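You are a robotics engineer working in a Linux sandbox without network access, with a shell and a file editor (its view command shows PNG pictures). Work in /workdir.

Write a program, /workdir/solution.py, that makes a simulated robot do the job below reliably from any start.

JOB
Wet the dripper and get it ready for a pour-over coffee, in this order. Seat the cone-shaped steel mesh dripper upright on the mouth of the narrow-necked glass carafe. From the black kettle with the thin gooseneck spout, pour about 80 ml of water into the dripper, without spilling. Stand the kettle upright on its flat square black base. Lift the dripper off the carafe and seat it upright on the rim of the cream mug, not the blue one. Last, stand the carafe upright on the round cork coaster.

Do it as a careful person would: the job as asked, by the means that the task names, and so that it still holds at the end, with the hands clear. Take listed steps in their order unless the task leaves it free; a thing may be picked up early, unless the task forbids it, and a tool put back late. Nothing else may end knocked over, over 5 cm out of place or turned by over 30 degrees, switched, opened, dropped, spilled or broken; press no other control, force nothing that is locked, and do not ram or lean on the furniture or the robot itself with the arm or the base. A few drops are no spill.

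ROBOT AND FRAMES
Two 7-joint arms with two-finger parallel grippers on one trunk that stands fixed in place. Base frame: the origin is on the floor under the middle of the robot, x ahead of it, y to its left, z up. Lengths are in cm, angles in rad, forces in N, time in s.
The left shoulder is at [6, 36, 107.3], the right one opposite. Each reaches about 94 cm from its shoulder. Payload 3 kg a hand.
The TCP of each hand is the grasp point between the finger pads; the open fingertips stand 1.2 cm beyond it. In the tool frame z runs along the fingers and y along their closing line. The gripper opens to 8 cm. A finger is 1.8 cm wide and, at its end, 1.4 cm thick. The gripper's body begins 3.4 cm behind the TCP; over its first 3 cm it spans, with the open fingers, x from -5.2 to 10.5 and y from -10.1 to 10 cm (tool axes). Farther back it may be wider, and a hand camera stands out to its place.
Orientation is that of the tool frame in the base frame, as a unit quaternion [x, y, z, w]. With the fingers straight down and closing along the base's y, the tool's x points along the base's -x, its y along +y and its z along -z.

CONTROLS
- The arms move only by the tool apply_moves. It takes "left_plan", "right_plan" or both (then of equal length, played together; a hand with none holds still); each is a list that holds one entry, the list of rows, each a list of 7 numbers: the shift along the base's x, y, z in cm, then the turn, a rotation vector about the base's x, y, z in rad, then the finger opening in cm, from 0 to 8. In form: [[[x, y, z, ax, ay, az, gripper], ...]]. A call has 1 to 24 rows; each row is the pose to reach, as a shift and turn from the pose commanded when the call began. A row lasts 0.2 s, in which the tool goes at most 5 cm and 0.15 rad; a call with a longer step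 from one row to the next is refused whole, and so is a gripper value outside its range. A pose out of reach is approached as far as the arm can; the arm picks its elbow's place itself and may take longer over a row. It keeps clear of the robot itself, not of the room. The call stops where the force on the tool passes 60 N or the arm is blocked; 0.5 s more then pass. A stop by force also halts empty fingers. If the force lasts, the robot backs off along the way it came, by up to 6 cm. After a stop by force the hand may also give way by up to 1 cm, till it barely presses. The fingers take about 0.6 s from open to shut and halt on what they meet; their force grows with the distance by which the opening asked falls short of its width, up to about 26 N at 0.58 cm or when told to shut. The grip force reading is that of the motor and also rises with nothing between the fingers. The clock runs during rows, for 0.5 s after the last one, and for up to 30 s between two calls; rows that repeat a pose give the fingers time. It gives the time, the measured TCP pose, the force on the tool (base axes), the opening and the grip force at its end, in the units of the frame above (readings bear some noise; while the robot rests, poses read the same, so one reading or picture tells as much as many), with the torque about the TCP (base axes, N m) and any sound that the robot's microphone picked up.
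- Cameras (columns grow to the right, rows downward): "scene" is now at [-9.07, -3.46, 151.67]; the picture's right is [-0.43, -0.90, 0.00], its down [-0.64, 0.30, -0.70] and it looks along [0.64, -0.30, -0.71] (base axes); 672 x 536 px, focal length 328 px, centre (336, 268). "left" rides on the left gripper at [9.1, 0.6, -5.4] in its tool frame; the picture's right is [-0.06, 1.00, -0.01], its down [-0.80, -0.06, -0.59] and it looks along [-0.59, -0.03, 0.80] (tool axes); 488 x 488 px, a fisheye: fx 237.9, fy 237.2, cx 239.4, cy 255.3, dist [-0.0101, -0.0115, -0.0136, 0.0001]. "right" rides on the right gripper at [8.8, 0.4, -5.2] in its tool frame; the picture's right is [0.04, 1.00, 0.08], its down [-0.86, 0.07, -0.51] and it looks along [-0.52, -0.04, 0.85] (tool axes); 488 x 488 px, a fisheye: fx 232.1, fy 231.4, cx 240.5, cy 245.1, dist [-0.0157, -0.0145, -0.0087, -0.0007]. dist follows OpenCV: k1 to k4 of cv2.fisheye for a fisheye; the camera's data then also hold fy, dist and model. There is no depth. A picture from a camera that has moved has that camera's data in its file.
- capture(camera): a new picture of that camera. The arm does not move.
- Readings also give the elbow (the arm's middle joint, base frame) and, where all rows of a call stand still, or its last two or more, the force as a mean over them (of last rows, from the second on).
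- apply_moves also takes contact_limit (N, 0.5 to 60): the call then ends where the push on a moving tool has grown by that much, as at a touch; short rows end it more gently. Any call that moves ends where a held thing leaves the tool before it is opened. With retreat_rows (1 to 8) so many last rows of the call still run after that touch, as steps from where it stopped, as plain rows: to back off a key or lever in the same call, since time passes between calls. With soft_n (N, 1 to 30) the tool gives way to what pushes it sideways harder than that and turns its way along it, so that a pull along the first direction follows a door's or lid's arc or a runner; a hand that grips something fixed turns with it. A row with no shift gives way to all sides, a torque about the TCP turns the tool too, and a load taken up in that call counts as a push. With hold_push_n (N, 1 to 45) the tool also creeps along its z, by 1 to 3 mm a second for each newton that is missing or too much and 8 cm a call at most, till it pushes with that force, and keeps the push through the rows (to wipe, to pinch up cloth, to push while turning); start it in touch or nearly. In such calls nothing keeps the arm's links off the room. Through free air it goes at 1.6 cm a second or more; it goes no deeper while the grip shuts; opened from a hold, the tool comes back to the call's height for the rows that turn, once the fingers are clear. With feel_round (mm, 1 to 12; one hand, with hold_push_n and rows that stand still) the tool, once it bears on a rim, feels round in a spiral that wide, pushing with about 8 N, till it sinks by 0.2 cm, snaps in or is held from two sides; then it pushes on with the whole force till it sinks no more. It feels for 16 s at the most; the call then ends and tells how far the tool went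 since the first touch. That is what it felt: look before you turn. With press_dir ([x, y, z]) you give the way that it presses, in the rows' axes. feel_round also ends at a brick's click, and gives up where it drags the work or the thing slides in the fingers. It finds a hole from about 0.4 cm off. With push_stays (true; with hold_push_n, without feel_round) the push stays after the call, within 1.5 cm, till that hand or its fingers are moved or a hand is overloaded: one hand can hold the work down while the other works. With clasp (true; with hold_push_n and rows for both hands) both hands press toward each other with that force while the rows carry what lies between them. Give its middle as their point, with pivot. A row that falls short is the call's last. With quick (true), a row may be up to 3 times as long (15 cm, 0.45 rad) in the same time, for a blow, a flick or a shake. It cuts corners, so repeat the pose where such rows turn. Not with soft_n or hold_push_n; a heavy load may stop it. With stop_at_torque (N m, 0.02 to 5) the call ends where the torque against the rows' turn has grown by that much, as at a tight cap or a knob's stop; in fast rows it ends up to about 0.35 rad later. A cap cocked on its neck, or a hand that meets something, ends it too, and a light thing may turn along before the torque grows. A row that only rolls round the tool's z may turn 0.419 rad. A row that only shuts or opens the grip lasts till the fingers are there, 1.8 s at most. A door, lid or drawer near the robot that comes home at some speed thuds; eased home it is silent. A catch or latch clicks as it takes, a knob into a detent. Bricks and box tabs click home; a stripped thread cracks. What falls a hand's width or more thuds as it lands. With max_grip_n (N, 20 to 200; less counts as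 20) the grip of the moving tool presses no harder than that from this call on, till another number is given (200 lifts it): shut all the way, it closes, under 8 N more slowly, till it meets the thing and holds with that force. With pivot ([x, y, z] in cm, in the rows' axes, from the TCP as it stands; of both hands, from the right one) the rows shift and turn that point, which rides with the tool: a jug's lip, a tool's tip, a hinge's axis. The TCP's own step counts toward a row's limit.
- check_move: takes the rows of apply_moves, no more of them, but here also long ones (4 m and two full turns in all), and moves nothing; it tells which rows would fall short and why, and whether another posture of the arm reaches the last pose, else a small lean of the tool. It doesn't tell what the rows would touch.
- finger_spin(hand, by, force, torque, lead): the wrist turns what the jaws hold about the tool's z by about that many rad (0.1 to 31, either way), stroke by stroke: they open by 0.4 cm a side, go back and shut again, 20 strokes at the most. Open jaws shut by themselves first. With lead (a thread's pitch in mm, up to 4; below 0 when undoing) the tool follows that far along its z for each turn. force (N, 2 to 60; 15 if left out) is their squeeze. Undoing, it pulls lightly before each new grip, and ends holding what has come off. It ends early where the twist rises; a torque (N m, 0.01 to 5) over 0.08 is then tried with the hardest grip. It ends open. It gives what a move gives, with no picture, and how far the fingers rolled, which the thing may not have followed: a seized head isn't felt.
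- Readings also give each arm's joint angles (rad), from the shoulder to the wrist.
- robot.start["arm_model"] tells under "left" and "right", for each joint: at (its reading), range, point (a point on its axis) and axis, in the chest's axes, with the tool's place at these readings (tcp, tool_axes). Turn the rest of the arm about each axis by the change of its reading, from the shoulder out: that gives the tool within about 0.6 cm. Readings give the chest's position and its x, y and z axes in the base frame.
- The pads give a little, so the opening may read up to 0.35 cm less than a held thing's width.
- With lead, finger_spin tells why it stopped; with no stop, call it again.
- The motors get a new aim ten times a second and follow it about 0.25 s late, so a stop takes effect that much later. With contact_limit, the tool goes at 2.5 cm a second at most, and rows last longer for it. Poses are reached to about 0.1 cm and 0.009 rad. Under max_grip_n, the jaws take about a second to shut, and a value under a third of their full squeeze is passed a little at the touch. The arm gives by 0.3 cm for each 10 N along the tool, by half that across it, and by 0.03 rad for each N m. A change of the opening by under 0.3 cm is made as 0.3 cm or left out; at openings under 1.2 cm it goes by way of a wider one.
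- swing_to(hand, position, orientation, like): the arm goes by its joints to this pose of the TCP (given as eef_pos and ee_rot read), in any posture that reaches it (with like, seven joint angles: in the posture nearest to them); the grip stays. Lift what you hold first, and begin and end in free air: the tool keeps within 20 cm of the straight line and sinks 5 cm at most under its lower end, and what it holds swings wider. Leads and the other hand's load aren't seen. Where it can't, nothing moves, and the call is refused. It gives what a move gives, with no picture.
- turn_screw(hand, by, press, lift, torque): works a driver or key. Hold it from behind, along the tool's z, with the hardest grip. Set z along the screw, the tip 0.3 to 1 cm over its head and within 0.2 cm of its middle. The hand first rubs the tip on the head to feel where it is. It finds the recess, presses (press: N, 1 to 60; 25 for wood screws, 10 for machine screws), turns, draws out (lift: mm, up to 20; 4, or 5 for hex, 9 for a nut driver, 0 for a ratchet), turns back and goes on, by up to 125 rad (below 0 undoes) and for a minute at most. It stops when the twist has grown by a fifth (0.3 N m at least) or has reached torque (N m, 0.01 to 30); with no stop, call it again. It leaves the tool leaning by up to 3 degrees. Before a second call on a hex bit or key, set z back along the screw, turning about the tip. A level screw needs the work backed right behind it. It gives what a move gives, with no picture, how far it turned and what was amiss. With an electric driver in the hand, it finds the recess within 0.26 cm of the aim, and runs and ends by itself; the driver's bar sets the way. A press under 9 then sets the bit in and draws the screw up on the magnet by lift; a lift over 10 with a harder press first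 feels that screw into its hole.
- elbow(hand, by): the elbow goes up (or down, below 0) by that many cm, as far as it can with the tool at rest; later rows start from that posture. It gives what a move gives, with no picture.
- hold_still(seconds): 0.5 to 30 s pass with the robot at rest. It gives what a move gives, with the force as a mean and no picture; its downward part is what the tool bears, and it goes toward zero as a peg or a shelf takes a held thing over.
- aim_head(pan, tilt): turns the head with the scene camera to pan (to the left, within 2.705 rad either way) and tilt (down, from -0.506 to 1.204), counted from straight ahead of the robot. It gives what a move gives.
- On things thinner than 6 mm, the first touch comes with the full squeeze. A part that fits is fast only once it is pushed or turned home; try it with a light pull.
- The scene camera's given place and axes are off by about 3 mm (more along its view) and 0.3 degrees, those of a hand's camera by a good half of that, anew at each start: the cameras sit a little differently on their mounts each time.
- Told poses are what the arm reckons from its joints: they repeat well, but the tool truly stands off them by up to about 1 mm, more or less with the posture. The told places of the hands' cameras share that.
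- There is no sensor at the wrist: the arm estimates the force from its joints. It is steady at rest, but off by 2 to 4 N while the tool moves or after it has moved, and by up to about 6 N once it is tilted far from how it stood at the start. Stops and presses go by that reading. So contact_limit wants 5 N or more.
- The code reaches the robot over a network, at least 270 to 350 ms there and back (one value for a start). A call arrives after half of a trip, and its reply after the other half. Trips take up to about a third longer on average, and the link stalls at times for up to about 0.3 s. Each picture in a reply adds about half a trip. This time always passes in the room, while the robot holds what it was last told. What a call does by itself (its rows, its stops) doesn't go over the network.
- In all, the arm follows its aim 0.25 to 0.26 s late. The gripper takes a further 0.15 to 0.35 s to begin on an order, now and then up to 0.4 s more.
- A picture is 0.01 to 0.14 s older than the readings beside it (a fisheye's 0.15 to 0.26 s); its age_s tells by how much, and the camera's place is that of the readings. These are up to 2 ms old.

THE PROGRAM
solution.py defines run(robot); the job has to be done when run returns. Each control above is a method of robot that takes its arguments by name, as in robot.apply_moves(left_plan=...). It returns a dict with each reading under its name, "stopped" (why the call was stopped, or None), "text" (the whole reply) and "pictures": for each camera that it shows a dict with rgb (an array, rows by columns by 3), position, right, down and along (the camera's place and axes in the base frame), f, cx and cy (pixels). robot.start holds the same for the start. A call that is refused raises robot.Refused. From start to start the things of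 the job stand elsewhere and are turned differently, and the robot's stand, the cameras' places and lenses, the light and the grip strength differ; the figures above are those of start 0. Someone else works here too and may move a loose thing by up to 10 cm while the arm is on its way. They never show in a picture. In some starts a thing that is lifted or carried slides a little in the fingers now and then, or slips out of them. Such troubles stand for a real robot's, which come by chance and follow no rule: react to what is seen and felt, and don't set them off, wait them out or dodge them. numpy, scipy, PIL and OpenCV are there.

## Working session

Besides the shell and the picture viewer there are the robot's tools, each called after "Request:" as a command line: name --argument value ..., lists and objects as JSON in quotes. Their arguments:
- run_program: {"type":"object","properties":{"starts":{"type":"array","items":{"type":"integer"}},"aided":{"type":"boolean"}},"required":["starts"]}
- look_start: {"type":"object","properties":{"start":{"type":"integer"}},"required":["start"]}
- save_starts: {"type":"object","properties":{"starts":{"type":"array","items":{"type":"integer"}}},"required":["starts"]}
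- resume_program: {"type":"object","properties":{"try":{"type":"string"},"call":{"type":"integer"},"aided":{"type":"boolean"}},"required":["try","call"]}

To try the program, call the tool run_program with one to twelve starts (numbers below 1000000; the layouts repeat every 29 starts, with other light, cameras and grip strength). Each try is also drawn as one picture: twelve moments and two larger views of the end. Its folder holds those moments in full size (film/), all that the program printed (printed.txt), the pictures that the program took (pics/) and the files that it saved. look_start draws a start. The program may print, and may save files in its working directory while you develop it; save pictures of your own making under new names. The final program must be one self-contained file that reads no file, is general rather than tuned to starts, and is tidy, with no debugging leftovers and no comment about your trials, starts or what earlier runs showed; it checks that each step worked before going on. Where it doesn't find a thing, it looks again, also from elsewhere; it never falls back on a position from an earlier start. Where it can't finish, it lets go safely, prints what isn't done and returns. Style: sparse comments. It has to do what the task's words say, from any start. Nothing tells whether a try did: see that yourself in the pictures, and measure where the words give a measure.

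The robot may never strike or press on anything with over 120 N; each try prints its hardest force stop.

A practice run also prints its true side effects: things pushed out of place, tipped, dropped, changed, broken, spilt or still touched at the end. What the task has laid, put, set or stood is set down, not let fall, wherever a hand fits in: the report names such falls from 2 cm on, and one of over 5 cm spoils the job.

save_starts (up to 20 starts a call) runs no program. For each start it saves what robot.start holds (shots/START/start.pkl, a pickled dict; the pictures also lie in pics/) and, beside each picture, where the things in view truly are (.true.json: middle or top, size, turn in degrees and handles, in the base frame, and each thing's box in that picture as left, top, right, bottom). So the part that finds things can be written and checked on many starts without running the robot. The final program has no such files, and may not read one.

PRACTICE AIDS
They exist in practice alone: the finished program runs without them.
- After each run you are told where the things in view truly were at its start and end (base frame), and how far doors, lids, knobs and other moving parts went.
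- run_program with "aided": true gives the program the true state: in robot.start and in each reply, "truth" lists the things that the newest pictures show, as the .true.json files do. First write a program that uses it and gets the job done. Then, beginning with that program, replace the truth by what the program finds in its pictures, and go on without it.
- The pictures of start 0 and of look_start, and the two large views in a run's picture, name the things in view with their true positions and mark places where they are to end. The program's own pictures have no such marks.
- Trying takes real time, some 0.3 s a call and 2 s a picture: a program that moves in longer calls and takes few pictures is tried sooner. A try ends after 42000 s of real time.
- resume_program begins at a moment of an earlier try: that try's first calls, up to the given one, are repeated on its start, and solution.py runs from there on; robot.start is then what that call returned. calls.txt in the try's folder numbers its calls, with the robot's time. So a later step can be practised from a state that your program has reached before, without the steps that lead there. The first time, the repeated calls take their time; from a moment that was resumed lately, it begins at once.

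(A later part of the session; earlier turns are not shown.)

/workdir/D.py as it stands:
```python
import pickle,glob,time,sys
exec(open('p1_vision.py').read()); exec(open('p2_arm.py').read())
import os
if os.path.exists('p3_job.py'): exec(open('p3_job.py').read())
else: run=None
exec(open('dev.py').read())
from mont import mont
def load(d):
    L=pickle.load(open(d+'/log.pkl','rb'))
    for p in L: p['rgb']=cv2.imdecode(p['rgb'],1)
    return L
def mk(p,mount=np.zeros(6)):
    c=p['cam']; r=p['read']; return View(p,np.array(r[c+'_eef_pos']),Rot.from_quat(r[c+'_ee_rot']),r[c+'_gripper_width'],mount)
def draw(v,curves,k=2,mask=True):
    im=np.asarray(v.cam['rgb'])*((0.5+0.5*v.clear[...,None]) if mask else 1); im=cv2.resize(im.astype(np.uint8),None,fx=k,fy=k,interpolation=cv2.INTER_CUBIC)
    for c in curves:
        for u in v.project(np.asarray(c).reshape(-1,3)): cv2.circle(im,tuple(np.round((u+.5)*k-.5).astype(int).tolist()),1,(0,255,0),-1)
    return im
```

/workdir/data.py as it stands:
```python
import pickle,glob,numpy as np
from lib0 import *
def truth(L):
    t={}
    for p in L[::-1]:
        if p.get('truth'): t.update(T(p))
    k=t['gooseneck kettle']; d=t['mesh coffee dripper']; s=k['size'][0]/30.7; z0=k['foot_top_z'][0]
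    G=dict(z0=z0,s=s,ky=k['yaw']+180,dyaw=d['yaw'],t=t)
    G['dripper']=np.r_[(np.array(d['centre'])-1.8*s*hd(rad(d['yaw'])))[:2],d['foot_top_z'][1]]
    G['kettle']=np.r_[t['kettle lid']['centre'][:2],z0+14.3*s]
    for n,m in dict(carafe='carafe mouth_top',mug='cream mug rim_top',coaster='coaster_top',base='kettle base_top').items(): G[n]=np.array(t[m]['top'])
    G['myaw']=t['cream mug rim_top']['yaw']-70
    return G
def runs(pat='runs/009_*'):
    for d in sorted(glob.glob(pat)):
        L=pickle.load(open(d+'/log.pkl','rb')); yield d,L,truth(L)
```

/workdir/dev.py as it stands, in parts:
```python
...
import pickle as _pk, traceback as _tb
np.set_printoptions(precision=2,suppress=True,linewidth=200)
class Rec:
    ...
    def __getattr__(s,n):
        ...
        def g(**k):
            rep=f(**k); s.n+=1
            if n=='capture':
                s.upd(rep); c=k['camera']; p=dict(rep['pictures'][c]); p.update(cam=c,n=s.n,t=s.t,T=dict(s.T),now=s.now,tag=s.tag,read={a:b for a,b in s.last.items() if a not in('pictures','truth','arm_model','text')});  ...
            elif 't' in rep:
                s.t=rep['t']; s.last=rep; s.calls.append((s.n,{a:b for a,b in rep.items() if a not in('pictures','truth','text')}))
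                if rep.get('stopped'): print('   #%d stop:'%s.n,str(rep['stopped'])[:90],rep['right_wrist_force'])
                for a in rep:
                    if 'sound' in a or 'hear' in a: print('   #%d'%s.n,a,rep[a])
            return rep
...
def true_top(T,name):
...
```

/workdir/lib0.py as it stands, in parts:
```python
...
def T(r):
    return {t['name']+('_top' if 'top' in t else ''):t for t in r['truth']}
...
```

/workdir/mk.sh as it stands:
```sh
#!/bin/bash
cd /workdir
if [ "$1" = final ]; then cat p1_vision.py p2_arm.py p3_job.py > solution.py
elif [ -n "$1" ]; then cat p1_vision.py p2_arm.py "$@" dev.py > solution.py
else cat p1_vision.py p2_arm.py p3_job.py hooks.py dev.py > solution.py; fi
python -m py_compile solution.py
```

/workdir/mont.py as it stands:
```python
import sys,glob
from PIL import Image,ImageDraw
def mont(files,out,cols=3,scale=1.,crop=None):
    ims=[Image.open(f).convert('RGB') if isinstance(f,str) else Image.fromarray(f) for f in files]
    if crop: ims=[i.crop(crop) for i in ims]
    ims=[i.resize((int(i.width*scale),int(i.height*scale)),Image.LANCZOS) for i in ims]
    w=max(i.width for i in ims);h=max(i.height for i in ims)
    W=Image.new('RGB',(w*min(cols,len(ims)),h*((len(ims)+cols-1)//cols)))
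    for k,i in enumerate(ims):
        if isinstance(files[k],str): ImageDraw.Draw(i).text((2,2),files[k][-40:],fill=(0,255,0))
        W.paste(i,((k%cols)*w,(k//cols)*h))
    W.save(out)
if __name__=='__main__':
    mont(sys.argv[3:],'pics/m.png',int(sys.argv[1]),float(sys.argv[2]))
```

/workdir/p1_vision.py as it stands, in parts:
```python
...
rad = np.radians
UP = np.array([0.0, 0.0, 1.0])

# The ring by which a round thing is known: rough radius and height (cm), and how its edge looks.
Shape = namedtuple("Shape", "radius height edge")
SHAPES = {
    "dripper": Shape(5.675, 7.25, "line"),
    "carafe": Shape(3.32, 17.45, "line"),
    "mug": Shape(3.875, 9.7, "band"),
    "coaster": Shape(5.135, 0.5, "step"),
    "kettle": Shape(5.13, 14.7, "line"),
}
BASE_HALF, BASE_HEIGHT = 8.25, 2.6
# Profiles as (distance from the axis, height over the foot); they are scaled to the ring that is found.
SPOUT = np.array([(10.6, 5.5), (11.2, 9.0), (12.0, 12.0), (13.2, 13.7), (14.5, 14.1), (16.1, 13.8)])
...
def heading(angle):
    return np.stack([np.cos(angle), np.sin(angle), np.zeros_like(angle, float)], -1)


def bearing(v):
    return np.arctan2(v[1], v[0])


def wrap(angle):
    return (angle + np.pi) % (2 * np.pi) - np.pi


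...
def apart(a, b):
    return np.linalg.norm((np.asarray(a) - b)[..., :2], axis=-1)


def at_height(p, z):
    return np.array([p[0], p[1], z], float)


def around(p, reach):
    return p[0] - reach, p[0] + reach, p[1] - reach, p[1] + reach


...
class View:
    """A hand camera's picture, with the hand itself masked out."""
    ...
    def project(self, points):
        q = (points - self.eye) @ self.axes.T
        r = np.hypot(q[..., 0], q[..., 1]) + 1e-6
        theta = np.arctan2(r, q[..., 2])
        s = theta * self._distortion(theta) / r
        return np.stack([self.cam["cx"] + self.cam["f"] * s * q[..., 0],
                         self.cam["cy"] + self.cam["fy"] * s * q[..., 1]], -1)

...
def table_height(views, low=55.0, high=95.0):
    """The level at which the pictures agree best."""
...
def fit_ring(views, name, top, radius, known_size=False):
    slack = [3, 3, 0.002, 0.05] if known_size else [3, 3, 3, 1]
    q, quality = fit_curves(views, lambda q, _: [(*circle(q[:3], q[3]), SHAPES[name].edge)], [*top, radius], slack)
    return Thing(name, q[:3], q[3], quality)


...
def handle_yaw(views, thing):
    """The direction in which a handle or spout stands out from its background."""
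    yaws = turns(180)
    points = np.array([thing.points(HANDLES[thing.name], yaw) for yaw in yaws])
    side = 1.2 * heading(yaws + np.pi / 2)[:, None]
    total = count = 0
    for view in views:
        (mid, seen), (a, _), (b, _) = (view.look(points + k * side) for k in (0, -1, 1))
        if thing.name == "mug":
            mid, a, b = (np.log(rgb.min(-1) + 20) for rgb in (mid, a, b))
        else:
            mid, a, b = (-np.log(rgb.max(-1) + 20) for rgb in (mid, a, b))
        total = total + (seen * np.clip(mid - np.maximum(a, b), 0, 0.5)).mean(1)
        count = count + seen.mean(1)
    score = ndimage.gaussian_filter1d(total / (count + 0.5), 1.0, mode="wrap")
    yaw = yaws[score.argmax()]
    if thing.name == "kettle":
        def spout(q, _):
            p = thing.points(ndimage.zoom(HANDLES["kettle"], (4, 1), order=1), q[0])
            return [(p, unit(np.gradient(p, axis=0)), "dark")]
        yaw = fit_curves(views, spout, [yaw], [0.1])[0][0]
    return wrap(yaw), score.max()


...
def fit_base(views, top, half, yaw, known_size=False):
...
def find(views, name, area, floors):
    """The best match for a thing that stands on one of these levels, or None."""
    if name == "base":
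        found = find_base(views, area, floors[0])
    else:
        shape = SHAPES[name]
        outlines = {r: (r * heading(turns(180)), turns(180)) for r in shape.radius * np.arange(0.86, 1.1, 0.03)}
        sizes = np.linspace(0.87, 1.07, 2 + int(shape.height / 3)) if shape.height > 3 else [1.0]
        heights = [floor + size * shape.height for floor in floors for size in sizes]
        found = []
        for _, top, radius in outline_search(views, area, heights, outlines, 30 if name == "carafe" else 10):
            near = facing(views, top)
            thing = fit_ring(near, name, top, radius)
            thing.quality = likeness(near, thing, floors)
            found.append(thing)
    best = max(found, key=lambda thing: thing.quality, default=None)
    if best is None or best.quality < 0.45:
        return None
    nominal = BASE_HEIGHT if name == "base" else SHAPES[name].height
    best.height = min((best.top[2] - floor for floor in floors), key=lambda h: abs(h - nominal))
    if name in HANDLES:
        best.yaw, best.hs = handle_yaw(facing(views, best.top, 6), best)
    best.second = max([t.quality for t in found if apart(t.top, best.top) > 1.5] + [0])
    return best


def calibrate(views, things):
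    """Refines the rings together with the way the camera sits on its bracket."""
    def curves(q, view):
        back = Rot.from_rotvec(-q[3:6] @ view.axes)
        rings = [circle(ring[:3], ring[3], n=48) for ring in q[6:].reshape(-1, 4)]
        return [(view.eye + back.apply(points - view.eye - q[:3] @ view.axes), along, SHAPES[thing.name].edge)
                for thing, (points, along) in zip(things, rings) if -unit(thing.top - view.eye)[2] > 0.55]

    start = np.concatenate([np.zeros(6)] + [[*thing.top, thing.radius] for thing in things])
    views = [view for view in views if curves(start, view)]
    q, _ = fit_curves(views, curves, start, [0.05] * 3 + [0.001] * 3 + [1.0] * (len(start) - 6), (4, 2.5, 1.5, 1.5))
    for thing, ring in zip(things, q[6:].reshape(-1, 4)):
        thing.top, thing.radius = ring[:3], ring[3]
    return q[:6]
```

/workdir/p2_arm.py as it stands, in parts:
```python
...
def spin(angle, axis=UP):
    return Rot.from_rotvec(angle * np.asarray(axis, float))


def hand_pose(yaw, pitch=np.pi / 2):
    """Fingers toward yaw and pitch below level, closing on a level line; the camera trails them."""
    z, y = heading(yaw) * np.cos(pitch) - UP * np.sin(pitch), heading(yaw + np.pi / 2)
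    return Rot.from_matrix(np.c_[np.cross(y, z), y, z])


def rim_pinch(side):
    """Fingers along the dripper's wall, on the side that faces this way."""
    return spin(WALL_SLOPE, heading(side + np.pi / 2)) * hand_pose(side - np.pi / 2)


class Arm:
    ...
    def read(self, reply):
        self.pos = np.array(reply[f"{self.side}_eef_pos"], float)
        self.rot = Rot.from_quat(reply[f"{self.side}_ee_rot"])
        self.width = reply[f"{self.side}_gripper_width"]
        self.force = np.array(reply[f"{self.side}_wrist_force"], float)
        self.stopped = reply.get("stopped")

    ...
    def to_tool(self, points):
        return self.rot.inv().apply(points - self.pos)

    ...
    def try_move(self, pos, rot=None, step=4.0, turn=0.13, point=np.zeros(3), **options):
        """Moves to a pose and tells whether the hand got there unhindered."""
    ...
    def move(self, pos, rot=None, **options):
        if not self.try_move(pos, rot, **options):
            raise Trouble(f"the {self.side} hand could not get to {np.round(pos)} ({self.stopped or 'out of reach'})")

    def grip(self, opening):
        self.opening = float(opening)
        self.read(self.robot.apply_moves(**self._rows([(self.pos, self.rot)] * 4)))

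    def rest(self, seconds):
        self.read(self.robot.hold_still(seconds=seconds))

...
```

```bash
cd /workdir && python - <<'E'
s=open('p1_vision.py').read()
s=s.replace('''        return np.stack([self.cam["cx"] + self.cam["f"] * s * q[..., 0],
                         self.cam["cy"] + self.cam["fy"] * s * q[..., 1]], -1)''','''        return np.stack([self.cam["cx"] + self.cam["f"] * s * q[..., 0],
                         self.cam["cy"] + self.cam["fy"] * s * q[..., 1]], -1) - 0.5''')
s=s.replace("best.yaw, best.hs = handle_yaw","best.yaw = handle_yaw").replace("    return wrap(yaw), score.max()","    return wrap(yaw)")
s=s.replace("    best.second = max([t.quality for t in found if apart(t.top, best.top) > 1.5] + [0])\n","")
open('p1_vision.py','w').write(s)
E
cat > t4.py <<'E'
exec(open('D.py').read())
rng=np.random.default_rng(0); tall={}
for d in sorted(glob.glob('runs/010_*')):
    L=load(d); T=L[-1]['T']; V=[mk(p) for p in L]; z0=table_height(V[:4])-.3
    th=[find(V[:8],n,around(true_top(T,n),12),[z0]) for n in('mug','carafe','coaster','dripper','kettle')]
    m=calibrate([V[i] for i in [*range(8),9,10,11,13]],th)
    print(d[-2:],m[:3],np.degrees(m[3:]),*[t.top-true_top(T,t.name) for t in th])
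    c=true_top(T,'carafe')
    for n,t in T.items():
        if 'foot_top_z' in t and t['foot_top_z'][1]-z0>11: tall.setdefault(n,[]).append([*(t['centre'][:2]-c[:2]),t['foot_top_z'][1]-z0,t['size'][0]])
for n,a in tall.items(): print(n,np.min(a,0).round(),np.max(a,0).round())
from data import runs
Q={}
for d,L,G in runs():
    R=Rot.from_quat([0,1,0,0])
    for n in SHAPES:
        vs=[View(p,p['position']-R.apply([8.9,0.4,-5.3]),R,8) for p in L if p['tag']==n]
        a=fit_ring(vs,n,G[n]+UP*(.4 if n=='kettle' else 0),SHAPES[n].radius*G['s'])
        Q.setdefault(n,[[],[]]); Q[n][0].append(fit_ring(vs,n,a.top+[.1,.1,.05],a.radius,True).quality)
        for k in range(8): Q[n][1].append(fit_ring(vs,n,a.top+heading(rng.uniform(0,7))*rng.uniform(1.5,8),a.radius,True).quality)
for n,(a,b) in Q.items(): print(n,np.sort(a)[:4],np.sort(b)[-4:])
E
python t4.py | sed 's/array//g'
```

```text
t1 [-0.13 -0.21 -0.02] [-0.16 -0.01  0.15] [-0.03 -0.08 -0.01] [-0.   -0.05  0.01] [ 0.11 -0.03  0.03] [-0.03  0.09 -0.04] [ 0.14 -0.08 -0.  ]
15 [-0.07 -0.07 -0.24] [-0.15  0.01 -0.32] [-0.08  0.05  0.09] [-0.01  0.06 -0.1 ] [0.07 0.01 0.07] [-0.05 -0.18  0.08] [-0.05 -0.05 -0.13]
t2 [0.1  0.   0.09] [-0.1  -0.06 -0.3 ] [ 0.09  0.09 -0.  ] [ 0.07 -0.01  0.05] [0.03 0.05 0.07] [-0.01 -0.1   0.15] [ 0.02 -0.05  0.02]
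23 [-0.03 -0.12 -0.26] [ 0.09  0.   -0.29] [0.   0.12 0.06] [-0.03  0.04  0.04] [-0.04  0.03  0.01] [-0.26  0.08  0.08] [ 0.05  0.03 -0.06]
t4 [-0.02 -0.06 -0.31] [-0.02 -0.06 -0.15] [0.04 0.06 0.04] [-0.03 -0.01 -0.07] [0.09 0.02 0.02] [0.21 0.13 0.05] [-0.02 -0.02  0.04]
t8 [ 0.03  0.04 -0.06] [-0.06  0.02 -0.19] [-0.05  0.07 -0.  ] [-0.04  0.05  0.01] [ 0.04 -0.01 -0.1 ] [ 0.07 -0.05  0.02] [-0.06 -0.01  0.09]
gooseneck kettle [  2. -34.  14.  29.] [ 20. -25.  14.  30.]
glass carafe [ 0.  0. 16.  8.] [ 0.  0. 17.  8.]
brew cylinder [17. 24. 18.  7.] [29. 32. 19.  8.]
kettle lid [  1. -34.  17.   9.] [ 18. -26.  18.  10.]
filter basket [16. 26. 13. 12.] [28. 35. 14. 12.]
jar lid [-12. -62.  12.  11.] [ 10. -47.  13.  12.]
hopper lid [  1. -71.  34.  11.] [ 21. -61.  35.  11.]
lever espresso press [15. 20. 26. 30.] [27. 29. 28. 31.]
jug stopper [ 24. -64.  24.   8.] [ 41. -54.  26.   9.]
marshmallow jar [ -4. -52.  12.  11.] [ -1. -48.  12.  11.]
dripper [0.97 0.98 0.99 0.99] [1. 1. 1. 1.]
carafe [0.59 0.69 0.71 0.74] [0.22 0.22 0.24 0.29]
mug [0.97 0.97 0.99 1.  ] [0.24 0.24 0.76 1.  ]
coaster [0.97 0.97 0.99 0.99] [0.6  0.61 0.62 0.62]
kettle [0.83 0.87 0.87 0.88] [0.19 0.22 0.22 0.26]
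```

```bash
cd /workdir && python - <<'E'
s=open('p1_vision.py').read()
a=s.index('# The ring by which'); b=s.index('BASE_HALF, BASE_HEIGHT')
s=s[:a]+'''# The outline by which a thing is known: rough radius and height (cm), its kind of edge, the share that must show.
Shape = namedtuple("Shape", "radius height edge share")
SHAPES = {
    "dripper": Shape(5.675, 7.25, "line", 0.75),
    "carafe": Shape(3.32, 17.45, "line", 0.42),
    "mug": Shape(3.875, 9.7, "band", 0.8),
    "coaster": Shape(5.135, 0.5, "step", 0.75),
    "kettle": Shape(5.13, 14.7, "line", 0.55),
    "base": Shape(8.2, 2.6, "step", 0.7),
}
'''+s[b:]
s=s.replace("BASE_HALF, BASE_HEIGHT = 8.25, 2.6\n","BASE_HALF, BASE_HEIGHT = SHAPES[\"base\"][:2]\nWALL_SLOPE = rad(26)\n")
s=s.replace('''def calibrate(views, things):''','''def confirm(views, thing):
    """The thing with its place refined, or None if it is no longer about there."""
    if thing.name == "base":
        seen = fit_base(views, thing.top, thing.radius, thing.yaw, known_size=True)
    else:
        seen = fit_ring(views, thing.name, thing.top, thing.radius, known_size=True)
        seen.yaw = thing.yaw
    seen.height = thing.height
    return seen if seen.quality > SHAPES[thing.name].share and apart(seen.top, thing.top) < 1.0 else None


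def calibrate(views, things):''')
s=s.replace('''    nominal = BASE_HEIGHT if name == "base" else SHAPES[name].height
    best.height = min((best.top[2] - floor for floor in floors), key=lambda h: abs(h - nominal))''','''    best.height = min((best.top[2] - floor for floor in floors), key=lambda h: abs(h - SHAPES[name].height))''')
open('p1_vision.py','w').write(s)
s=open('dev.py').read()
s=s.replace("np.set_printoptions","_lines=[]\ndef dbg(*a):\n    _lines.append('#%d %.0fs '%(REC.n,REC.t)+' '.join(('%.2f'%x if isinstance(x,(float,np.floating)) else str(x)) for x in a))\nnp.set_printoptions")
s=s.replace("print('   #%d stop:'%s.n,","dbg('stop:',").replace("print('   #%d'%s.n,a,rep[a])","dbg(a,rep[a])")
s+="    open('log.txt','w').write('\\n'.join(_lines)+'\\n')\n"
open('dev.py','w').write(s)
E
cat > body.py <<'E'
def run(robot):
    "aided dry run of all motions, to gather pictures"
    L,R=Arm(robot,'left'),Arm(robot,'right'); T=robot.T
    L.move(at_height(L.pos,122)); L.move(np.array([32,50,122.])); R.move(at_height(R.pos,118))
    z0=T['gooseneck kettle']['foot_top_z'][0]; s=T['gooseneck kettle']['size'][0]/30.7; H=z0+33
    def look(tag,*names,arm=R):
        robot.tag=tag; arm.look(); dbg(tag,arm.width,arm.force,*[[robot.now.get(n,{}).get(k) for k in('centre','yaw','tilt','foot_top_z')] for n in names])
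    def travel(p,rot,arm=R,H=H,**k):
        z=max(H,p[2]); arm.move(at_height(arm.pos,max(z,arm.pos[2])),**k); arm.move(at_height(p,z),rot,**k); arm.move(p,**k)
    D,K,C='mesh coffee dripper','gooseneck kettle','glass carafe'
    def dripper_to(name,want):
        d=true_top(T,'dripper'); hy=rad(T[D]['yaw']); c=true_top(T,name)+.13*UP
        a,b=min(((a,b) for a in rad(np.arange(130,251,10)) for b in rad(np.arange(140,181 if name=='mug' else 211,10)) if abs(wrap(a-hy))>rad(40)),key=lambda x:3*abs(wrap(hy+x[1]-x[0]-want))+abs(x[0]-np.pi)+abs(x[1]-np.pi))
        off=lambda a:heading(a)*5.4*s+1.2*rim_pinch(a).apply(UP)+.05*UP
        R.opening=3.; travel(d+off(a)-5*rim_pinch(a).apply(UP),rim_pinch(a)); look('pre_dripper',D)
        R.move(d+off(a),step=.5,contact_limit=8); R.grip(0); look('gripped',D)
        R.move(R.pos+1.5*UP,step=.5); look('held_low',D)
        p=c+7.25*s*UP+off(b)
        travel(p+5*UP-8*heading(b+np.pi/2)+3*heading(b),rim_pinch(b),step=2.5); look('held_see_'+name,D)
        R.move(p+5*UP-8*heading(b+np.pi/2)-2*heading(b)); look('held_see_'+name,D)
        R.move(p+1.5*UP,step=2); look('held_over_'+name,D)
        R.move(p+.1*UP,step=.3); look('held_down',D); R.grip(3); R.move(R.pos-5*R.ahead,step=1); look('released',D); dbg('err',true_top(T,'dripper')-c)
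    dripper_to('carafe',rad(90))
    k=true_top(T,'kettle'); ky=rad(T[K]['yaw']+180); o=at_height(k,z0); c=true_top(T,'carafe'); m=true_top(T,'mug')
    az=min((a for a in rad(np.arange(110,200,5)) if abs(wrap(a-bearing(m-c)))>np.arcsin(min(1,9.5/apart(m,c))) or apart(m,c)>20),key=lambda a:abs(a-rad(150)))
    rot=hand_pose(az+np.pi,rad(55)); p=at_height(c,z0+24)+25*heading(az)-rot.apply([9.1,.6,-5.4])
    P=o+s*(-7.9*heading(ky)+13.45*UP)-1.7*UP; G=hand_pose(ky,rad(78)); R.opening=5.
    travel(P-7*G.apply(UP)+5*UP,G); look('pre_kettle',K); R.move(P-5*G.apply(UP)); look('pre_kettle2')
    R.move(P,step=.5,contact_limit=8); R.grip(0); look('caged',K)
    piv=R.to_tool(R.pos+UP); G=hand_pose(ky,rad(71)); R.move(R.pos+2.2*UP-G.apply(piv),G,turn=.03,point=piv); look('kettle_low',K)
    R.move(R.pos+14*UP,step=1); look('kettle_high',K)
    dbg('hang',spin(-ky).apply(true_top(T,'kettle')-14.7*s*UP-R.pos),'model',spin(-ky).apply(o-P))
    dbg('watch',np.degrees(az),L.try_move(at_height(p,z0+36),rot),L.try_move(p,rot),L.pos-p,robot.last['left_joint angles']); look('watch',D,arm=L)
    tip=G.inv().apply(o+s*(16.1*heading(ky)+13.75*UP)-P); foot=G.inv().apply(o-P)
    py=rad(85); d=true_top(T,'dripper')
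    def pose(tilt,back=1.8,up=3.):
        G=hand_pose(py,rad(71+tilt)); return d+up*UP-back*heading(py)-G.apply(tip),G
    R.move(*pose(0,9,4.5),step=2,turn=.06); look('near',K,arm=L)
    R.move(*pose(12,2.3,3.6),step=1,turn=.04,point=tip); look('t12',K,D,arm=L)
    R.move(*pose(22),step=1,turn=.04,point=tip)
    for i in range(3): look('ref',K,D,arm=L)
    def sample():
        v=View(robot.log[-1],L.pos,L.rot,L.width); pts=at_height(c,z0)+3.8*s*heading(az+np.pi+np.linspace(-.9,.9,25))+np.linspace(1.,1.8,9)[:,None,None]*UP
        a=v.look(pts)[0].mean((0,1)); b=v.look(pts+2.5*UP)[0].mean((0,1)); return a[2]/a[0]/(b[2]/b[0])
    r0=sample(); t=22
    while t<45:
        t+=1; R.move(*pose(t),point=tip); look('ramp %g'%t,K,arm=L); dbg(sample()/r0)
        if sample()/r0>1.05: break
    for j in range(3):
        for i in range(7): R.rest(.8); look('hold %g'%t,arm=L)
        t+=.4 if j<2 else -8; R.move(*pose(t),point=tip)
    for i in range(4): R.rest(1.5); look('back',K,D,arm=L)
    R.move(*pose(12,2.3,3.6),step=1,turn=.04,point=tip); R.move(*pose(0,9,4.5),step=1,turn=.04,point=tip); look('kettle_after',K)
    L.move(at_height(L.pos,z0+38)); L.move(np.array([32,50,122.]),hand_pose(0))
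    b=true_top(T,'base'); by=bearing(b-k); G=hand_pose(by,rad(71)); p=b-G.apply(foot)
    R.move(at_height(k,z0+14)-G.apply(foot),G,step=2,turn=.06); look('kettle_back',K)
    R.move(p+9*UP,G,step=2); look('over_base',K); R.move(p+2*UP,step=1); look('over_base2',K)
    dbg(R.try_move(p+1.2*UP,step=.3,contact_limit=20)); G=hand_pose(by,rad(78))
    dbg(R.try_move(p,G,turn=.03,step=.3,point=piv,contact_limit=25)); look('kettle_down',K)
    R.grip(5); R.move(R.pos-7*R.ahead,step=1); look('kettle_free',K); dbg('err',true_top(T,'kettle')-b)
    R.move(at_height(R.pos-8*heading(by),H)); look('kettle_free2',K)
    dripper_to('mug',rad(60))
    c=true_top(T,'carafe'); q=true_top(T,'coaster'); y=bearing(m-c); R.opening=8.
    travel(c+5*UP,hand_pose(y)); look('pre_carafe',C); R.move(c-2.2*UP,step=.5,contact_limit=8); R.grip(0); look('carafe_gripped',C)
    R.move(R.pos+2.5*UP,step=.5); look('carafe_low',C)
    R.move(R.pos+[q[0]-c[0],-1,0],step=1.5); y=wrap(bearing(m-q)); p=q+UP*(c[2]-z0-2.2+.13)
    R.move(p+1.9*UP,hand_pose(y),step=1.5); look('over_coaster',C); dbg(R.try_move(p-.5*UP,step=.15,contact_limit=7),R.pos-p); look('carafe_down',C)
    R.grip(8); R.move(R.pos+7*UP,step=1); look('carafe_free',C); dbg('err',true_top(T,'carafe')-q); R.move(at_height(R.pos,H)); look('end',C,D)
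E
./mk.sh body.py
```

```text
(no output)
```

Request:
run_program --starts '[1,2,4]' --aided true

```text
start 1: the program ran to its end; ended at 309 s after 209 calls; force stops 0; side effects: dripper tipped; dripper on the floor; picture: runs/011_start1/film.png
truly, at the start (base frame, cm): mesh coffee dripper middle [48.8, 8.6, 78.0], turned 88.0 degrees; carafe mouth top [59.8, -27.5, 91.2], turned -95.0 degrees; gooseneck kettle middle [67.9, -53.0, 81.5], turned -138.0 degrees; kettle base top [90.3, -52.9, 76.9], turned -85.0 degrees; cream mug rim top [56.4, -14.6, 83.8], turned -16.0 degrees; glass carafe middle [59.8, -27.5, 82.9], turned -95.0 degrees; coaster top [46.3, -17.9, 75.0], turned -102.0 degrees; press lever middle [73.8, -1.0, 98.7], turned to -0.0 degrees (shut 0.0, open 110.0); press piston middle [77.0, 5.4, 91.3], slid to -0.0 (shut -0.1, open 8.5); brew cylinder middle [76.8, 5.0, 90.0], turned -117.0 degrees; mug middle [56.5, -16.5, 79.1], turned -86.0 degrees; kettle lid middle [66.9, -53.9, 89.7], turned -138.0 degrees; filter basket middle [76.1, 7.5, 85.9], turned 115.0 degrees; coffee leveller middle [51.2, -50.1, 76.6], turned -85.0 degrees; coffee tamper middle [53.6, -45.0, 76.9], turned -85.0 degrees; coaster middle [46.3, -17.9, 74.7], turned -102.0 degrees
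truly, at the end (base frame, cm): mesh coffee dripper middle [84.7, 11.3, 4.1], turned -144.0 degrees; carafe mouth top [46.4, -18.0, 91.8], turned 178.0 degrees; gooseneck kettle middle [91.6, -52.8, 83.9], turned -177.0 degrees; cream mug rim top [56.4, -14.6, 83.8], turned -16.0 degrees; glass carafe middle [46.4, -18.0, 83.4], turned 178.0 degrees; coaster top [46.3, -17.9, 75.0], turned -102.0 degrees; mug middle [56.5, -16.5, 79.1], turned -86.0 degrees; coaster middle [46.3, -17.9, 74.7], turned -102.0 degrees; press lever middle [73.8, -1.0, 98.7], turned to -0.0 degrees (shut 0.0, open 110.0); long spoon middle [54.0, -32.6, 74.9], turned -25.0 degrees; press piston middle [77.0, 5.4, 91.3], slid to -0.0 (shut -0.1, open 8.5); cream pot lid middle [70.6, -35.6, 78.2], turned -128.0 degrees; coffee tamper middle [53.6, -45.0, 76.9], turned -85.0 degrees; tamping mat middle [52.1, -44.1, 74.6], turned -96.0 degrees; brew cylinder middle [76.8, 5.0, 90.0], turned -117.0 degrees; steel dosing cup middle [77.6, -19.9, 78.6], turned -114.0 degrees
truly, parts that move: press lever turns from 0 (shut) to 110 (open) degrees: -0 at the start, -0 to -0 on the way, -0 at the end; press piston slides from -1 (shut) to 85 (open) mm: -0 at the start, -0 to -0 on the way, -0 at the end; grinder knob turns from 0 (shut) to 60 (open) degrees: 0 at the start, 0 to 0 on the way, 0 at the end; temperature dial turns from 0 (shut) to 240 (open) degrees: 180 at the start, 180 to 180 on the way, 180 at the end; kettle switch turns from 0 (shut) to 14 (open) degrees: 0 at the start, 0 to 0 on the way, 0 at the end; zip slider slides from 0 (shut) to 228 (open) mm: 0 at the start, 0 to 0 on the way, 0 at the end

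start 2: the program ran to its end; ended at 264 s after 169 calls; force stops 0; side effects: none; picture: runs/011_start2/film.png
truly, at the start (base frame, cm): mesh coffee dripper middle [36.4, 18.1, 76.2], turned -117.0 degrees; carafe mouth top [51.7, -27.1, 89.3], turned -91.0 degrees; gooseneck kettle middle [60.9, -52.0, 79.7], turned -140.0 degrees; kettle base top [83.0, -51.6, 75.2], turned -85.0 degrees; cream mug rim top [51.8, -12.9, 82.0], turned -8.0 degrees; glass carafe middle [51.7, -27.1, 81.1], turned -91.0 degrees; coaster top [38.1, -7.9, 73.3], turned -25.0 degrees; press lever middle [65.6, -3.1, 96.7], turned to -0.0 degrees (shut 0.0, open 110.0); kettle lid middle [59.9, -52.9, 87.8], turned -140.0 degrees; press piston middle [68.4, 3.5, 89.4], slid to -0.0 (shut -0.1, open 8.4); brew cylinder middle [68.3, 3.1, 88.1], turned -113.0 degrees; filter basket middle [67.4, 5.5, 84.1], turned 119.0 degrees; lever espresso press middle [66.7, -0.7, 86.1], turned -113.0 degrees; coffee leveller middle [44.4, -49.0, 74.9], turned -85.0 degrees; coffee tamper middle [46.8, -43.9, 75.0], turned -85.0 degrees; mug middle [52.2, -14.7, 77.4], turned -78.0 degrees
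truly, at the end (base frame, cm): mesh coffee dripper middle [52.1, -11.2, 85.5], turned 74.0 degrees; carafe mouth top [38.0, -7.9, 89.9], turned 160.0 degrees; gooseneck kettle middle [84.1, -51.7, 82.1], turned -178.0 degrees; cream mug rim top [51.8, -12.9, 82.0], turned -8.0 degrees; glass carafe middle [38.0, -7.9, 81.6], turned 160.0 degrees; coaster top [38.1, -7.9, 73.3], turned -25.0 degrees; press lever middle [65.6, -3.1, 96.7], turned to 0.0 degrees (shut 0.0, open 110.0); mug middle [52.2, -14.7, 77.4], turned -78.0 degrees; coaster middle [38.1, -7.9, 73.0], turned -25.0 degrees; press piston middle [68.4, 3.5, 89.4], slid to 0.0 (shut -0.1, open 8.4); brew cylinder middle [68.3, 3.1, 88.1], turned -113.0 degrees; filter basket middle [67.4, 5.4, 84.1], turned 119.0 degrees; lever espresso press middle [66.7, -0.7, 86.1], turned -113.0 degrees; cream pot lid middle [62.8, -27.6, 76.5], turned -121.0 degrees; cut glass bowl middle [67.5, 3.3, 76.5], turned -85.0 degrees; cream pot middle [62.8, -27.6, 74.7], turned -121.0 degrees
truly, parts that move: press lever turns from 0 (shut) to 110 (open) degrees: -0 at the start, -0 to -0 on the way, 0 at the end; press piston slides from -1 (shut) to 84 (open) mm: -0 at the start, -0 to -0 on the way, 0 at the end; temperature dial turns from 0 (shut) to 240 (open) degrees: 180 at the start, 180 to 180 on the way, 180 at the end; zip slider slides from 0 (shut) to 226 (open) mm: 0 at the start, 0 to 0 on the way, 0 at the end; kettle switch turns from 0 (shut) to 14 (open) degrees: 0 at the start, 0 to 0 on the way, 0 at the end; grinder knob turns from 0 (shut) to 60 (open) degrees: 0 at the start, 0 to 0 on the way, 0 at the end

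start 4: the program ran to its end; ended at 32 s after 15 calls; force stops 0; side effects: dripper is still touched; picture: runs/011_start4/film.png
truly, at the start (base frame, cm): mesh coffee dripper middle [39.5, -3.5, 77.8], turned 27.0 degrees; carafe mouth top [45.3, -42.4, 91.3], turned -97.0 degrees; gooseneck kettle middle [47.6, -70.8, 81.4], turned -149.0 degrees; kettle base top [70.4, -75.1, 76.8], turned -97.0 degrees; cream mug rim top [45.0, -31.2, 83.7], turned -44.0 degrees; glass carafe middle [45.3, -42.4, 82.8], turned -97.0 degrees; coaster top [32.9, -30.6, 74.8], turned -91.0 degrees; press lever middle [62.8, -22.7, 98.9], turned to -0.0 degrees (shut 0.0, open 110.0); press piston middle [67.0, -16.7, 91.4], slid to -0.0 (shut -0.1, open 8.6); brew cylinder middle [66.7, -17.1, 90.0], turned -124.0 degrees; kettle lid middle [46.4, -71.6, 89.7], turned -149.0 degrees; filter basket middle [66.3, -14.5, 85.9], turned 107.0 degrees; lever espresso press middle [64.4, -20.6, 87.9], turned -125.0 degrees; coffee tamper middle [35.6, -60.7, 76.9], turned -97.0 degrees; mug middle [44.3, -32.9, 79.0], turned -114.0 degrees; long spoon middle [35.1, -52.7, 74.9], turned -57.0 degrees
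truly, at the end (base frame, cm): mesh coffee dripper middle [41.0, -33.4, 101.8], turned 85.0 degrees; carafe mouth top [45.3, -42.4, 91.3], turned -97.0 degrees; gooseneck kettle middle [47.6, -70.8, 81.4], turned -149.0 degrees; kettle base top [70.4, -75.1, 76.8], turned -97.0 degrees; cream mug rim top [45.0, -31.2, 83.7], turned -44.0 degrees; glass carafe middle [45.3, -42.4, 82.8], turned -97.0 degrees; coaster top [32.9, -30.6, 74.8], turned -91.0 degrees; mug middle [44.3, -32.9, 79.0], turned -114.0 degrees; press lever middle [62.8, -22.7, 98.9], turned to -0.0 degrees (shut 0.0, open 110.0); coaster middle [32.9, -30.6, 74.5], turned -91.0 degrees; cream pot lid middle [54.2, -52.8, 78.1], turned -126.0 degrees; long spoon middle [35.1, -52.7, 74.9], turned -57.0 degrees; coffee tamper middle [35.6, -60.7, 76.9], turned -97.0 degrees; cream pot middle [54.2, -52.8, 76.2], turned -126.0 degrees; tamping mat middle [34.2, -58.8, 74.4], turned -107.0 degrees; press piston middle [67.0, -16.7, 91.4], slid to -0.0 (shut -0.1, open 8.6)
truly, parts that move: press lever turns from 0 (shut) to 110 (open) degrees: -0 at the start, -0 to -0 on the way, -0 at the end; press piston slides from -1 (shut) to 86 (open) mm: -0 at the start, -0 to -0 on the way, -0 at the end
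Traceback (most recent call last):
  File "solution.py", line 646, in run
    try: _run(REC)
         ~~~~^^^^^
  File "solution.py", line 561, in run
    dripper_to('carafe',rad(90))
    ~~~~~~~~~~^^^^^^^^^^^^^^^^^^
  File "solution.py", line 557, in dripper_to
    travel(p+5*UP-8*heading(b+np.pi/2)+3*heading(b),rim_pinch(b),step=2.5); look('held_see_'+name,D)
    ~~~~~~^^^^^^^^^^^^^^^^^^^^^^^^^^^^^^^^^^^^^^^^^^^^^^^^^^^^^^^^^^^^^^^^
  File "solution.py", line 547, in travel
    z=max(H,p[2]); arm.move(at_height(arm.pos,max(z,arm.pos[2])),**k); arm.move(at_height(p,z),rot,**k); arm.move(p,**k)
                                                                                                         ~~~~~~~~^^^^^^^
  File "solution.py", line 527, in move
    raise Trouble(f"the {self.side} hand could not get to {np.round(pos)} ({self.stopped or 'out of reach'})")
<run_path>.Trouble: the right hand could not get to [ 36. -36. 102.] (out of reach)
```

```bash
cd /workdir && grep -v -e ' hold ' -e ' back ' -e ' ref ' runs/011_start2/log.txt | cut -c1-130 | grep -v '^#[0-9]* [0-9]*s [01]\.[0-9]*$' | awk '!/ramp/ || (++n%4==1)'; echo; grep -v -e ' hold ' -e ' back ' -e ' ref ' -e ramp runs/011_start1/log.txt | grep -v '^#[0-9]* [0-9]*s [01]\.[0-9]*$' | cut -c1-130 | sed -n '1,16p;29,40p'; python -c "
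import pickle
for n,c in pickle.load(open('runs/011_start4/calls.pkl','rb'))[-3:]: print(n,c['right_eef_pos'],c['right_joint angles'])
s=pickle.load(open('shots/0/start.pkl','rb')); print(s['arm_model']['right'])"
```

```text
#7 16s pre_dripper 3.02 [ 0.4  0.5 -0.1] [[36.4, 18.1, 76.2], -117.0, 0, [72.7, 79.7]]
#10 22s gripped 0.40 [-1.2  0.2  6.4] [[36.5, 18.1, 76.4], -117.0, 1, [72.7, 80.1]]
#12 24s held_low 0.40 [-1.8  0.3 -0.9] [[36.3, 18.0, 77.5], -117.0, 3, [73.5, 81.4]]
#16 33s held_see_carafe 0.36 [-1.2  1.2 -0.2] [[52.8, -19.1, 97.6], -176.0, 3, [93.7, 101.6]]
#18 35s held_see_carafe 0.36 [-2.   0.1  0.4] [[56.6, -22.3, 97.6], -176.0, 3, [93.6, 101.6]]
#20 37s held_over_carafe 0.36 [0.5 1.3 0.1] [[49.8, -27.2, 94.1], -176.0, 3, [90.1, 98.0]]
#22 39s held_down 0.40 [-0.9  1.9  3.9] [[50.0, -27.1, 93.0], -176.0, 2, [89.2, 96.8]]
#25 45s released 2.95 [-0.8 -0.2  0. ] [[50.0, -27.1, 92.9], -177.0, 0, [89.4, 96.3]]
#25 45s err [0.   0.09 6.96]
#29 52s pre_kettle 4.97 [-1.1  0.   0.2] [[60.9, -52.0, 79.7], -140.0, 0, [72.7, 86.7]]
#31 53s pre_kettle2 4.97 [-0.3 -0.4  0.3]
#34 59s caged 0.00 [-2.1 -1.4  0.7] [[60.9, -52.0, 79.7], -140.0, 0, [72.7, 86.7]]
#36 62s kettle_low 0.00 [ 1.8  0.1 -6.8] [[60.8, -52.3, 80.0], -141.0, 4, [72.0, 88.1]]
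#38 66s kettle_high 0.00 [  1.    0.8 -12.6] [[60.5, -52.6, 93.8], -142.0, 7, [85.1, 102.5]]
#38 66s hang [  6.77  -0.1  -12.08] model [  7.49  -0.   -11.05]
#40 74s watch 150.00 True True [-0.08  0.02  0.  ] [0.586, 0.319, 0.473, 2.073, -1.138, 0.454, 1.445]
#41 74s watch 7.99 [0.2 1.2 0.9] [[50.0, -27.1, 92.9], -177.0, 0, [89.4, 96.3]]
#43 78s near 7.99 [0.2 1.2 0.9] [[50.0, -50.6, 93.7], -97.0, 6, [85.0, 102.4]]
#45 81s t12 7.99 [0.2 1.2 0.9] [[50.4, -45.0, 96.0], -97.0, 18, [84.8, 107.3]] [[50.0, -27.1, 92.9], -177.0, 0, [89.4, 96.3]]
#51 87s ramp 23 7.99 [0.2 1.2 0.9] [[50.3, -45.0, 98.5], -97.0, 29, [85.3, 111.7]]
#111 157s kettle_after 0.00 [  1.4  -0.2 -10.5] [[49.9, -50.6, 93.7], -97.0, 7, [85.0, 102.4]]
#115 170s kettle_back 0.00 [ -2.2   0.3 -10.2] [[60.5, -53.0, 92.6], -179.0, 7, [83.8, 101.3]]
#117 175s over_base 0.00 [ -2.4   0.6 -13.1] [[83.6, -51.8, 90.2], -179.0, 7, [81.5, 98.9]]
#119 179s over_base2 0.00 [ -0.2   0.2 -12.2] [[83.6, -51.8, 83.1], -179.0, 7, [74.4, 91.8]]
#120 181s True
#121 184s True
#122 184s kettle_down 0.00 [-1.8  1.5  4.4] [[84.1, -51.7, 82.1], -178.0, 0, [75.2, 89.1]]
#125 189s kettle_free 5.04 [ 0.   0.4 -1.5] [[84.1, -51.7, 82.1], -178.0, 0, [75.2, 89.1]]
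#125 189s err [-0.23 -0.15 13.87]
#127 192s kettle_free2 5.04 [0.1 1.1 0.6] [[84.1, -51.7, 82.1], -178.0, 0, [75.2, 89.1]]
#132 203s pre_dripper 3.02 [-0.9 -0.9  0.7] [[50.0, -27.1, 92.9], -177.0, 0, [89.4, 96.3]]
#135 208s gripped 0.32 [0.6 0.1 4.2] [[50.1, -27.1, 93.0], -177.0, 2, [89.3, 96.7]]
#137 211s held_low 0.32 [ 0.3  1.7 -0.9] [[50.0, -27.2, 94.2], -177.0, 3, [90.3, 98.0]]
#141 219s held_see_mug 0.29 [-1.5 -0.2  1. ] [[54.9, -3.2, 90.2], 75.0, 3, [86.4, 94.0]]
#143 220s held_see_mug 0.29 [-3.7  2.1 -3.3] [[58.7, -6.3, 90.2], 75.0, 4, [86.3, 94.1]]
#145 223s held_over_mug 0.29 [-1.8  2.5  0.9] [[52.1, -11.4, 86.9], 75.0, 3, [83.1, 90.7]]
#147 226s held_down 0.29 [-1.3  2.1  3.2] [[52.1, -11.2, 85.6], 75.0, 2, [81.9, 89.3]]
#150 230s released 2.99 [-0.8  2.1  1.1] [[52.1, -11.2, 85.5], 74.0, 0, [82.0, 89.0]]
#150 230s err [-0.17  0.06  6.86]
#154 236s pre_carafe 7.99 [-0.4  0.4  2.5] [[51.7, -27.1, 81.1], -91.0, 0, [72.7, 89.4]]
#157 243s carafe_gripped 5.33 [-0.9  0.8  0.8] [[51.7, -27.1, 81.1], -91.0, 0, [72.7, 89.4]]
#159 245s carafe_low 5.33 [ 0.7 -0.6 -3. ] [[51.7, -27.1, 83.5], -91.0, 0, [75.2, 91.8]]
#162 253s over_coaster 5.33 [-1.3 -0.8 -2.7] [[38.0, -7.9, 83.6], 161.0, 0, [75.2, 91.9]]
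#163 257s stop: stopped in row 15 (right hand): the force on the tool changed by as much as was asked; the [0.6, 1.3, -1.0]
#163 257s False [-0.02 -0.01 -0.03]
#164 257s carafe_down 5.33 [ 0.6  1.3 -1. ] [[38.0, -7.9, 81.7], 160.0, 0, [73.3, 90.0]]
#167 262s carafe_free 7.99 [-1.   0.6  0.4] [[38.0, -7.9, 81.6], 160.0, 0, [73.3, 90.0]]
#167 262s err [-0.1  0.  16.6]
#169 264s end 7.99 [-0.9  1.6  1.6] [[38.0, -7.9, 81.6], 160.0, 0, [73.3, 90.0]] [[52.1, -11.2, 85.5], 74.0, 0, [82.0, 89.0]]

#7 14s pre_dripper 3.00 [ 0.6 -0.8  0.8] [[48.8, 8.6, 78.0], 88.0, 0, [74.4, 81.5]]
#10 20s gripped 0.31 [-2.  -0.1  4.9] [[48.8, 8.6, 78.1], 88.0, 1, [74.4, 81.7]]
#12 22s held_low 0.31 [-0.5 -1.2  1.3] [[48.7, 8.6, 79.2], 88.0, 3, [75.3, 83.1]]
#16 31s held_see_carafe 0.31 [ 0.3 -0.7 -0.5] [[56.8, -17.8, 99.4], 88.0, 3, [95.6, 103.3]]
#18 33s held_see_carafe 0.31 [-0.6 -0.1  1.6] [[61.7, -17.8, 99.5], 88.0, 3, [95.6, 103.3]]
#20 35s held_over_carafe 0.31 [ 0.  -0.8 -0.6] [[59.7, -25.8, 95.9], 88.0, 3, [92.1, 99.8]]
#22 38s held_down 0.31 [-0.6  0.4  5. ] [[59.7, -25.8, 94.9], 88.0, 2, [91.1, 98.6]]
#25 43s released 3.00 [-0.4 -0.8 -0.2] [[59.6, -25.9, 94.8], 89.0, 0, [91.3, 98.3]]
#25 43s err [-0.23 -0.12  7.  ]
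#29 50s pre_kettle 5.02 [-0.5  0.   0.7] [[67.9, -53.0, 81.5], -138.0, 0, [74.4, 88.5]]
#31 52s pre_kettle2 5.02 [-2.6 -0.5  0.3]
#34 57s caged 0.00 [-1.   0.6  1.2] [[67.9, -53.0, 81.5], -138.0, 0, [74.4, 88.5]]
#36 60s kettle_low 0.00 [-1.2 -0.4 -6.7] [[67.9, -53.1, 81.8], -139.0, 4, [73.7, 89.9]]
#38 64s kettle_high 0.00 [ -2.1   0.5 -12.9] [[67.7, -53.4, 95.7], -139.0, 6, [87.2, 104.3]]
#38 64s hang [  6.99  -0.1  -12.08] model [  7.57  -0.   -11.18]
#40 72s watch 155.00 True True [-0.03 -0.    0.09] [0.707, 0.407, 0.286, 1.883, -0.942, 0.489, 1.276]
#166 231s err [-0.04  0.03 14.04]
#168 234s kettle_free2 5.04 [-1.  -0.5  1.2] [[91.6, -52.8, 83.9], -177.0, 0, [76.9, 91.0]]
#172 244s pre_dripper 3.05 [-2.  -0.4  0.6] [[45.7, -26.9, 78.6], 145.0, 86, [70.0, 87.3]]
#175 250s gripped 0.00 [-1.6 -0.9 -1. ] [[46.7, -25.9, 78.7], 144.0, 86, [70.0, 87.3]]
#177 252s held_low 0.00 [-2.1 -0.9  0.8] [[46.7, -25.9, 78.7], 144.0, 86, [70.0, 87.3]]
#181 261s held_see_mug 0.00 [ 0.9 -2.1  1.7] [[46.7, -25.9, 78.7], 144.0, 86, [70.0, 87.3]]
#183 263s held_see_mug 0.00 [ 0.4 -0.3  1.6] [[46.7, -25.9, 78.7], 144.0, 86, [70.0, 87.3]]
#185 266s held_over_mug 0.00 [-0.3 -0.4  0. ] [[46.7, -25.9, 78.7], 144.0, 86, [70.0, 87.3]]
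#187 268s held_down 0.00 [-1.3 -1.2  2.5] [[46.7, -25.9, 78.7], 144.0, 86, [70.0, 87.3]]
#190 273s released 3.00 [-0.7 -1.   2.6] [[46.7, -25.9, 78.7], 144.0, 86, [70.0, 87.3]]
#190 273s err [ -8.31 -12.31  -1.7 ]
#194 280s pre_carafe 7.99 [ 0.4  0.  -0.4] [[59.8, -27.5, 82.9], -95.0, 0, [74.4, 91.3]]
13 [34.89, -0.63, 107.16] [-0.201, -0.499, 1.14, 2.302, 0.002, 1.145, 0.169]
14 [36.29, -35.82, 107.17] [0.552, -1.332, -0.648, 3.026, -0.798, 0.991, -1.201]
15 [36.42, -35.86, 104.51] [0.808, -1.578, -0.918, 3.032, -1.166, 1.257, -0.991]
{'at': [-0.01693, -0.89029, -0.04485, 2.607, -0.03683, 1.42419, -0.03822], 'range': [[-2.86234, 2.86234], [-1.72788, 1.72788], [-2.86234, 2.86234], [0.10472, 3.03687], [-2.86234, 2.86234], [-0.57596, 3.12414], [-3.64774, 2.07694]], 'point': [[6.0, -36.0, 0.0], [6.0, -36.0, 0.0], [-18.56, -35.58, 19.88], [-13.38, -36.04, 26.29], [25.77, -37.9, 28.84], [25.77, -37.9, 28.84], [34.57, -38.27, 18.14]], 'axis': [[0.0, 0.0, 1.0], [0.0169, 0.9999, 0.0], [-0.7771, 0.0132, 0.6292], [0.0452, 0.9984, 0.0349], [0.9885, -0.0396, -0.1459], [0.0398, 0.9992, -0.0015], [0.0001, -0.0015, -1.0]], 'slides': [False, False, False, False, False, False, False], 'tcp': [34.57, -38.28, 8.14], 'tool_axes': [[-1.0, 0.0016, -0.0001], [0.0016, 1.0, -0.0015], [0.0001, -0.0015, -1.0]]}
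```

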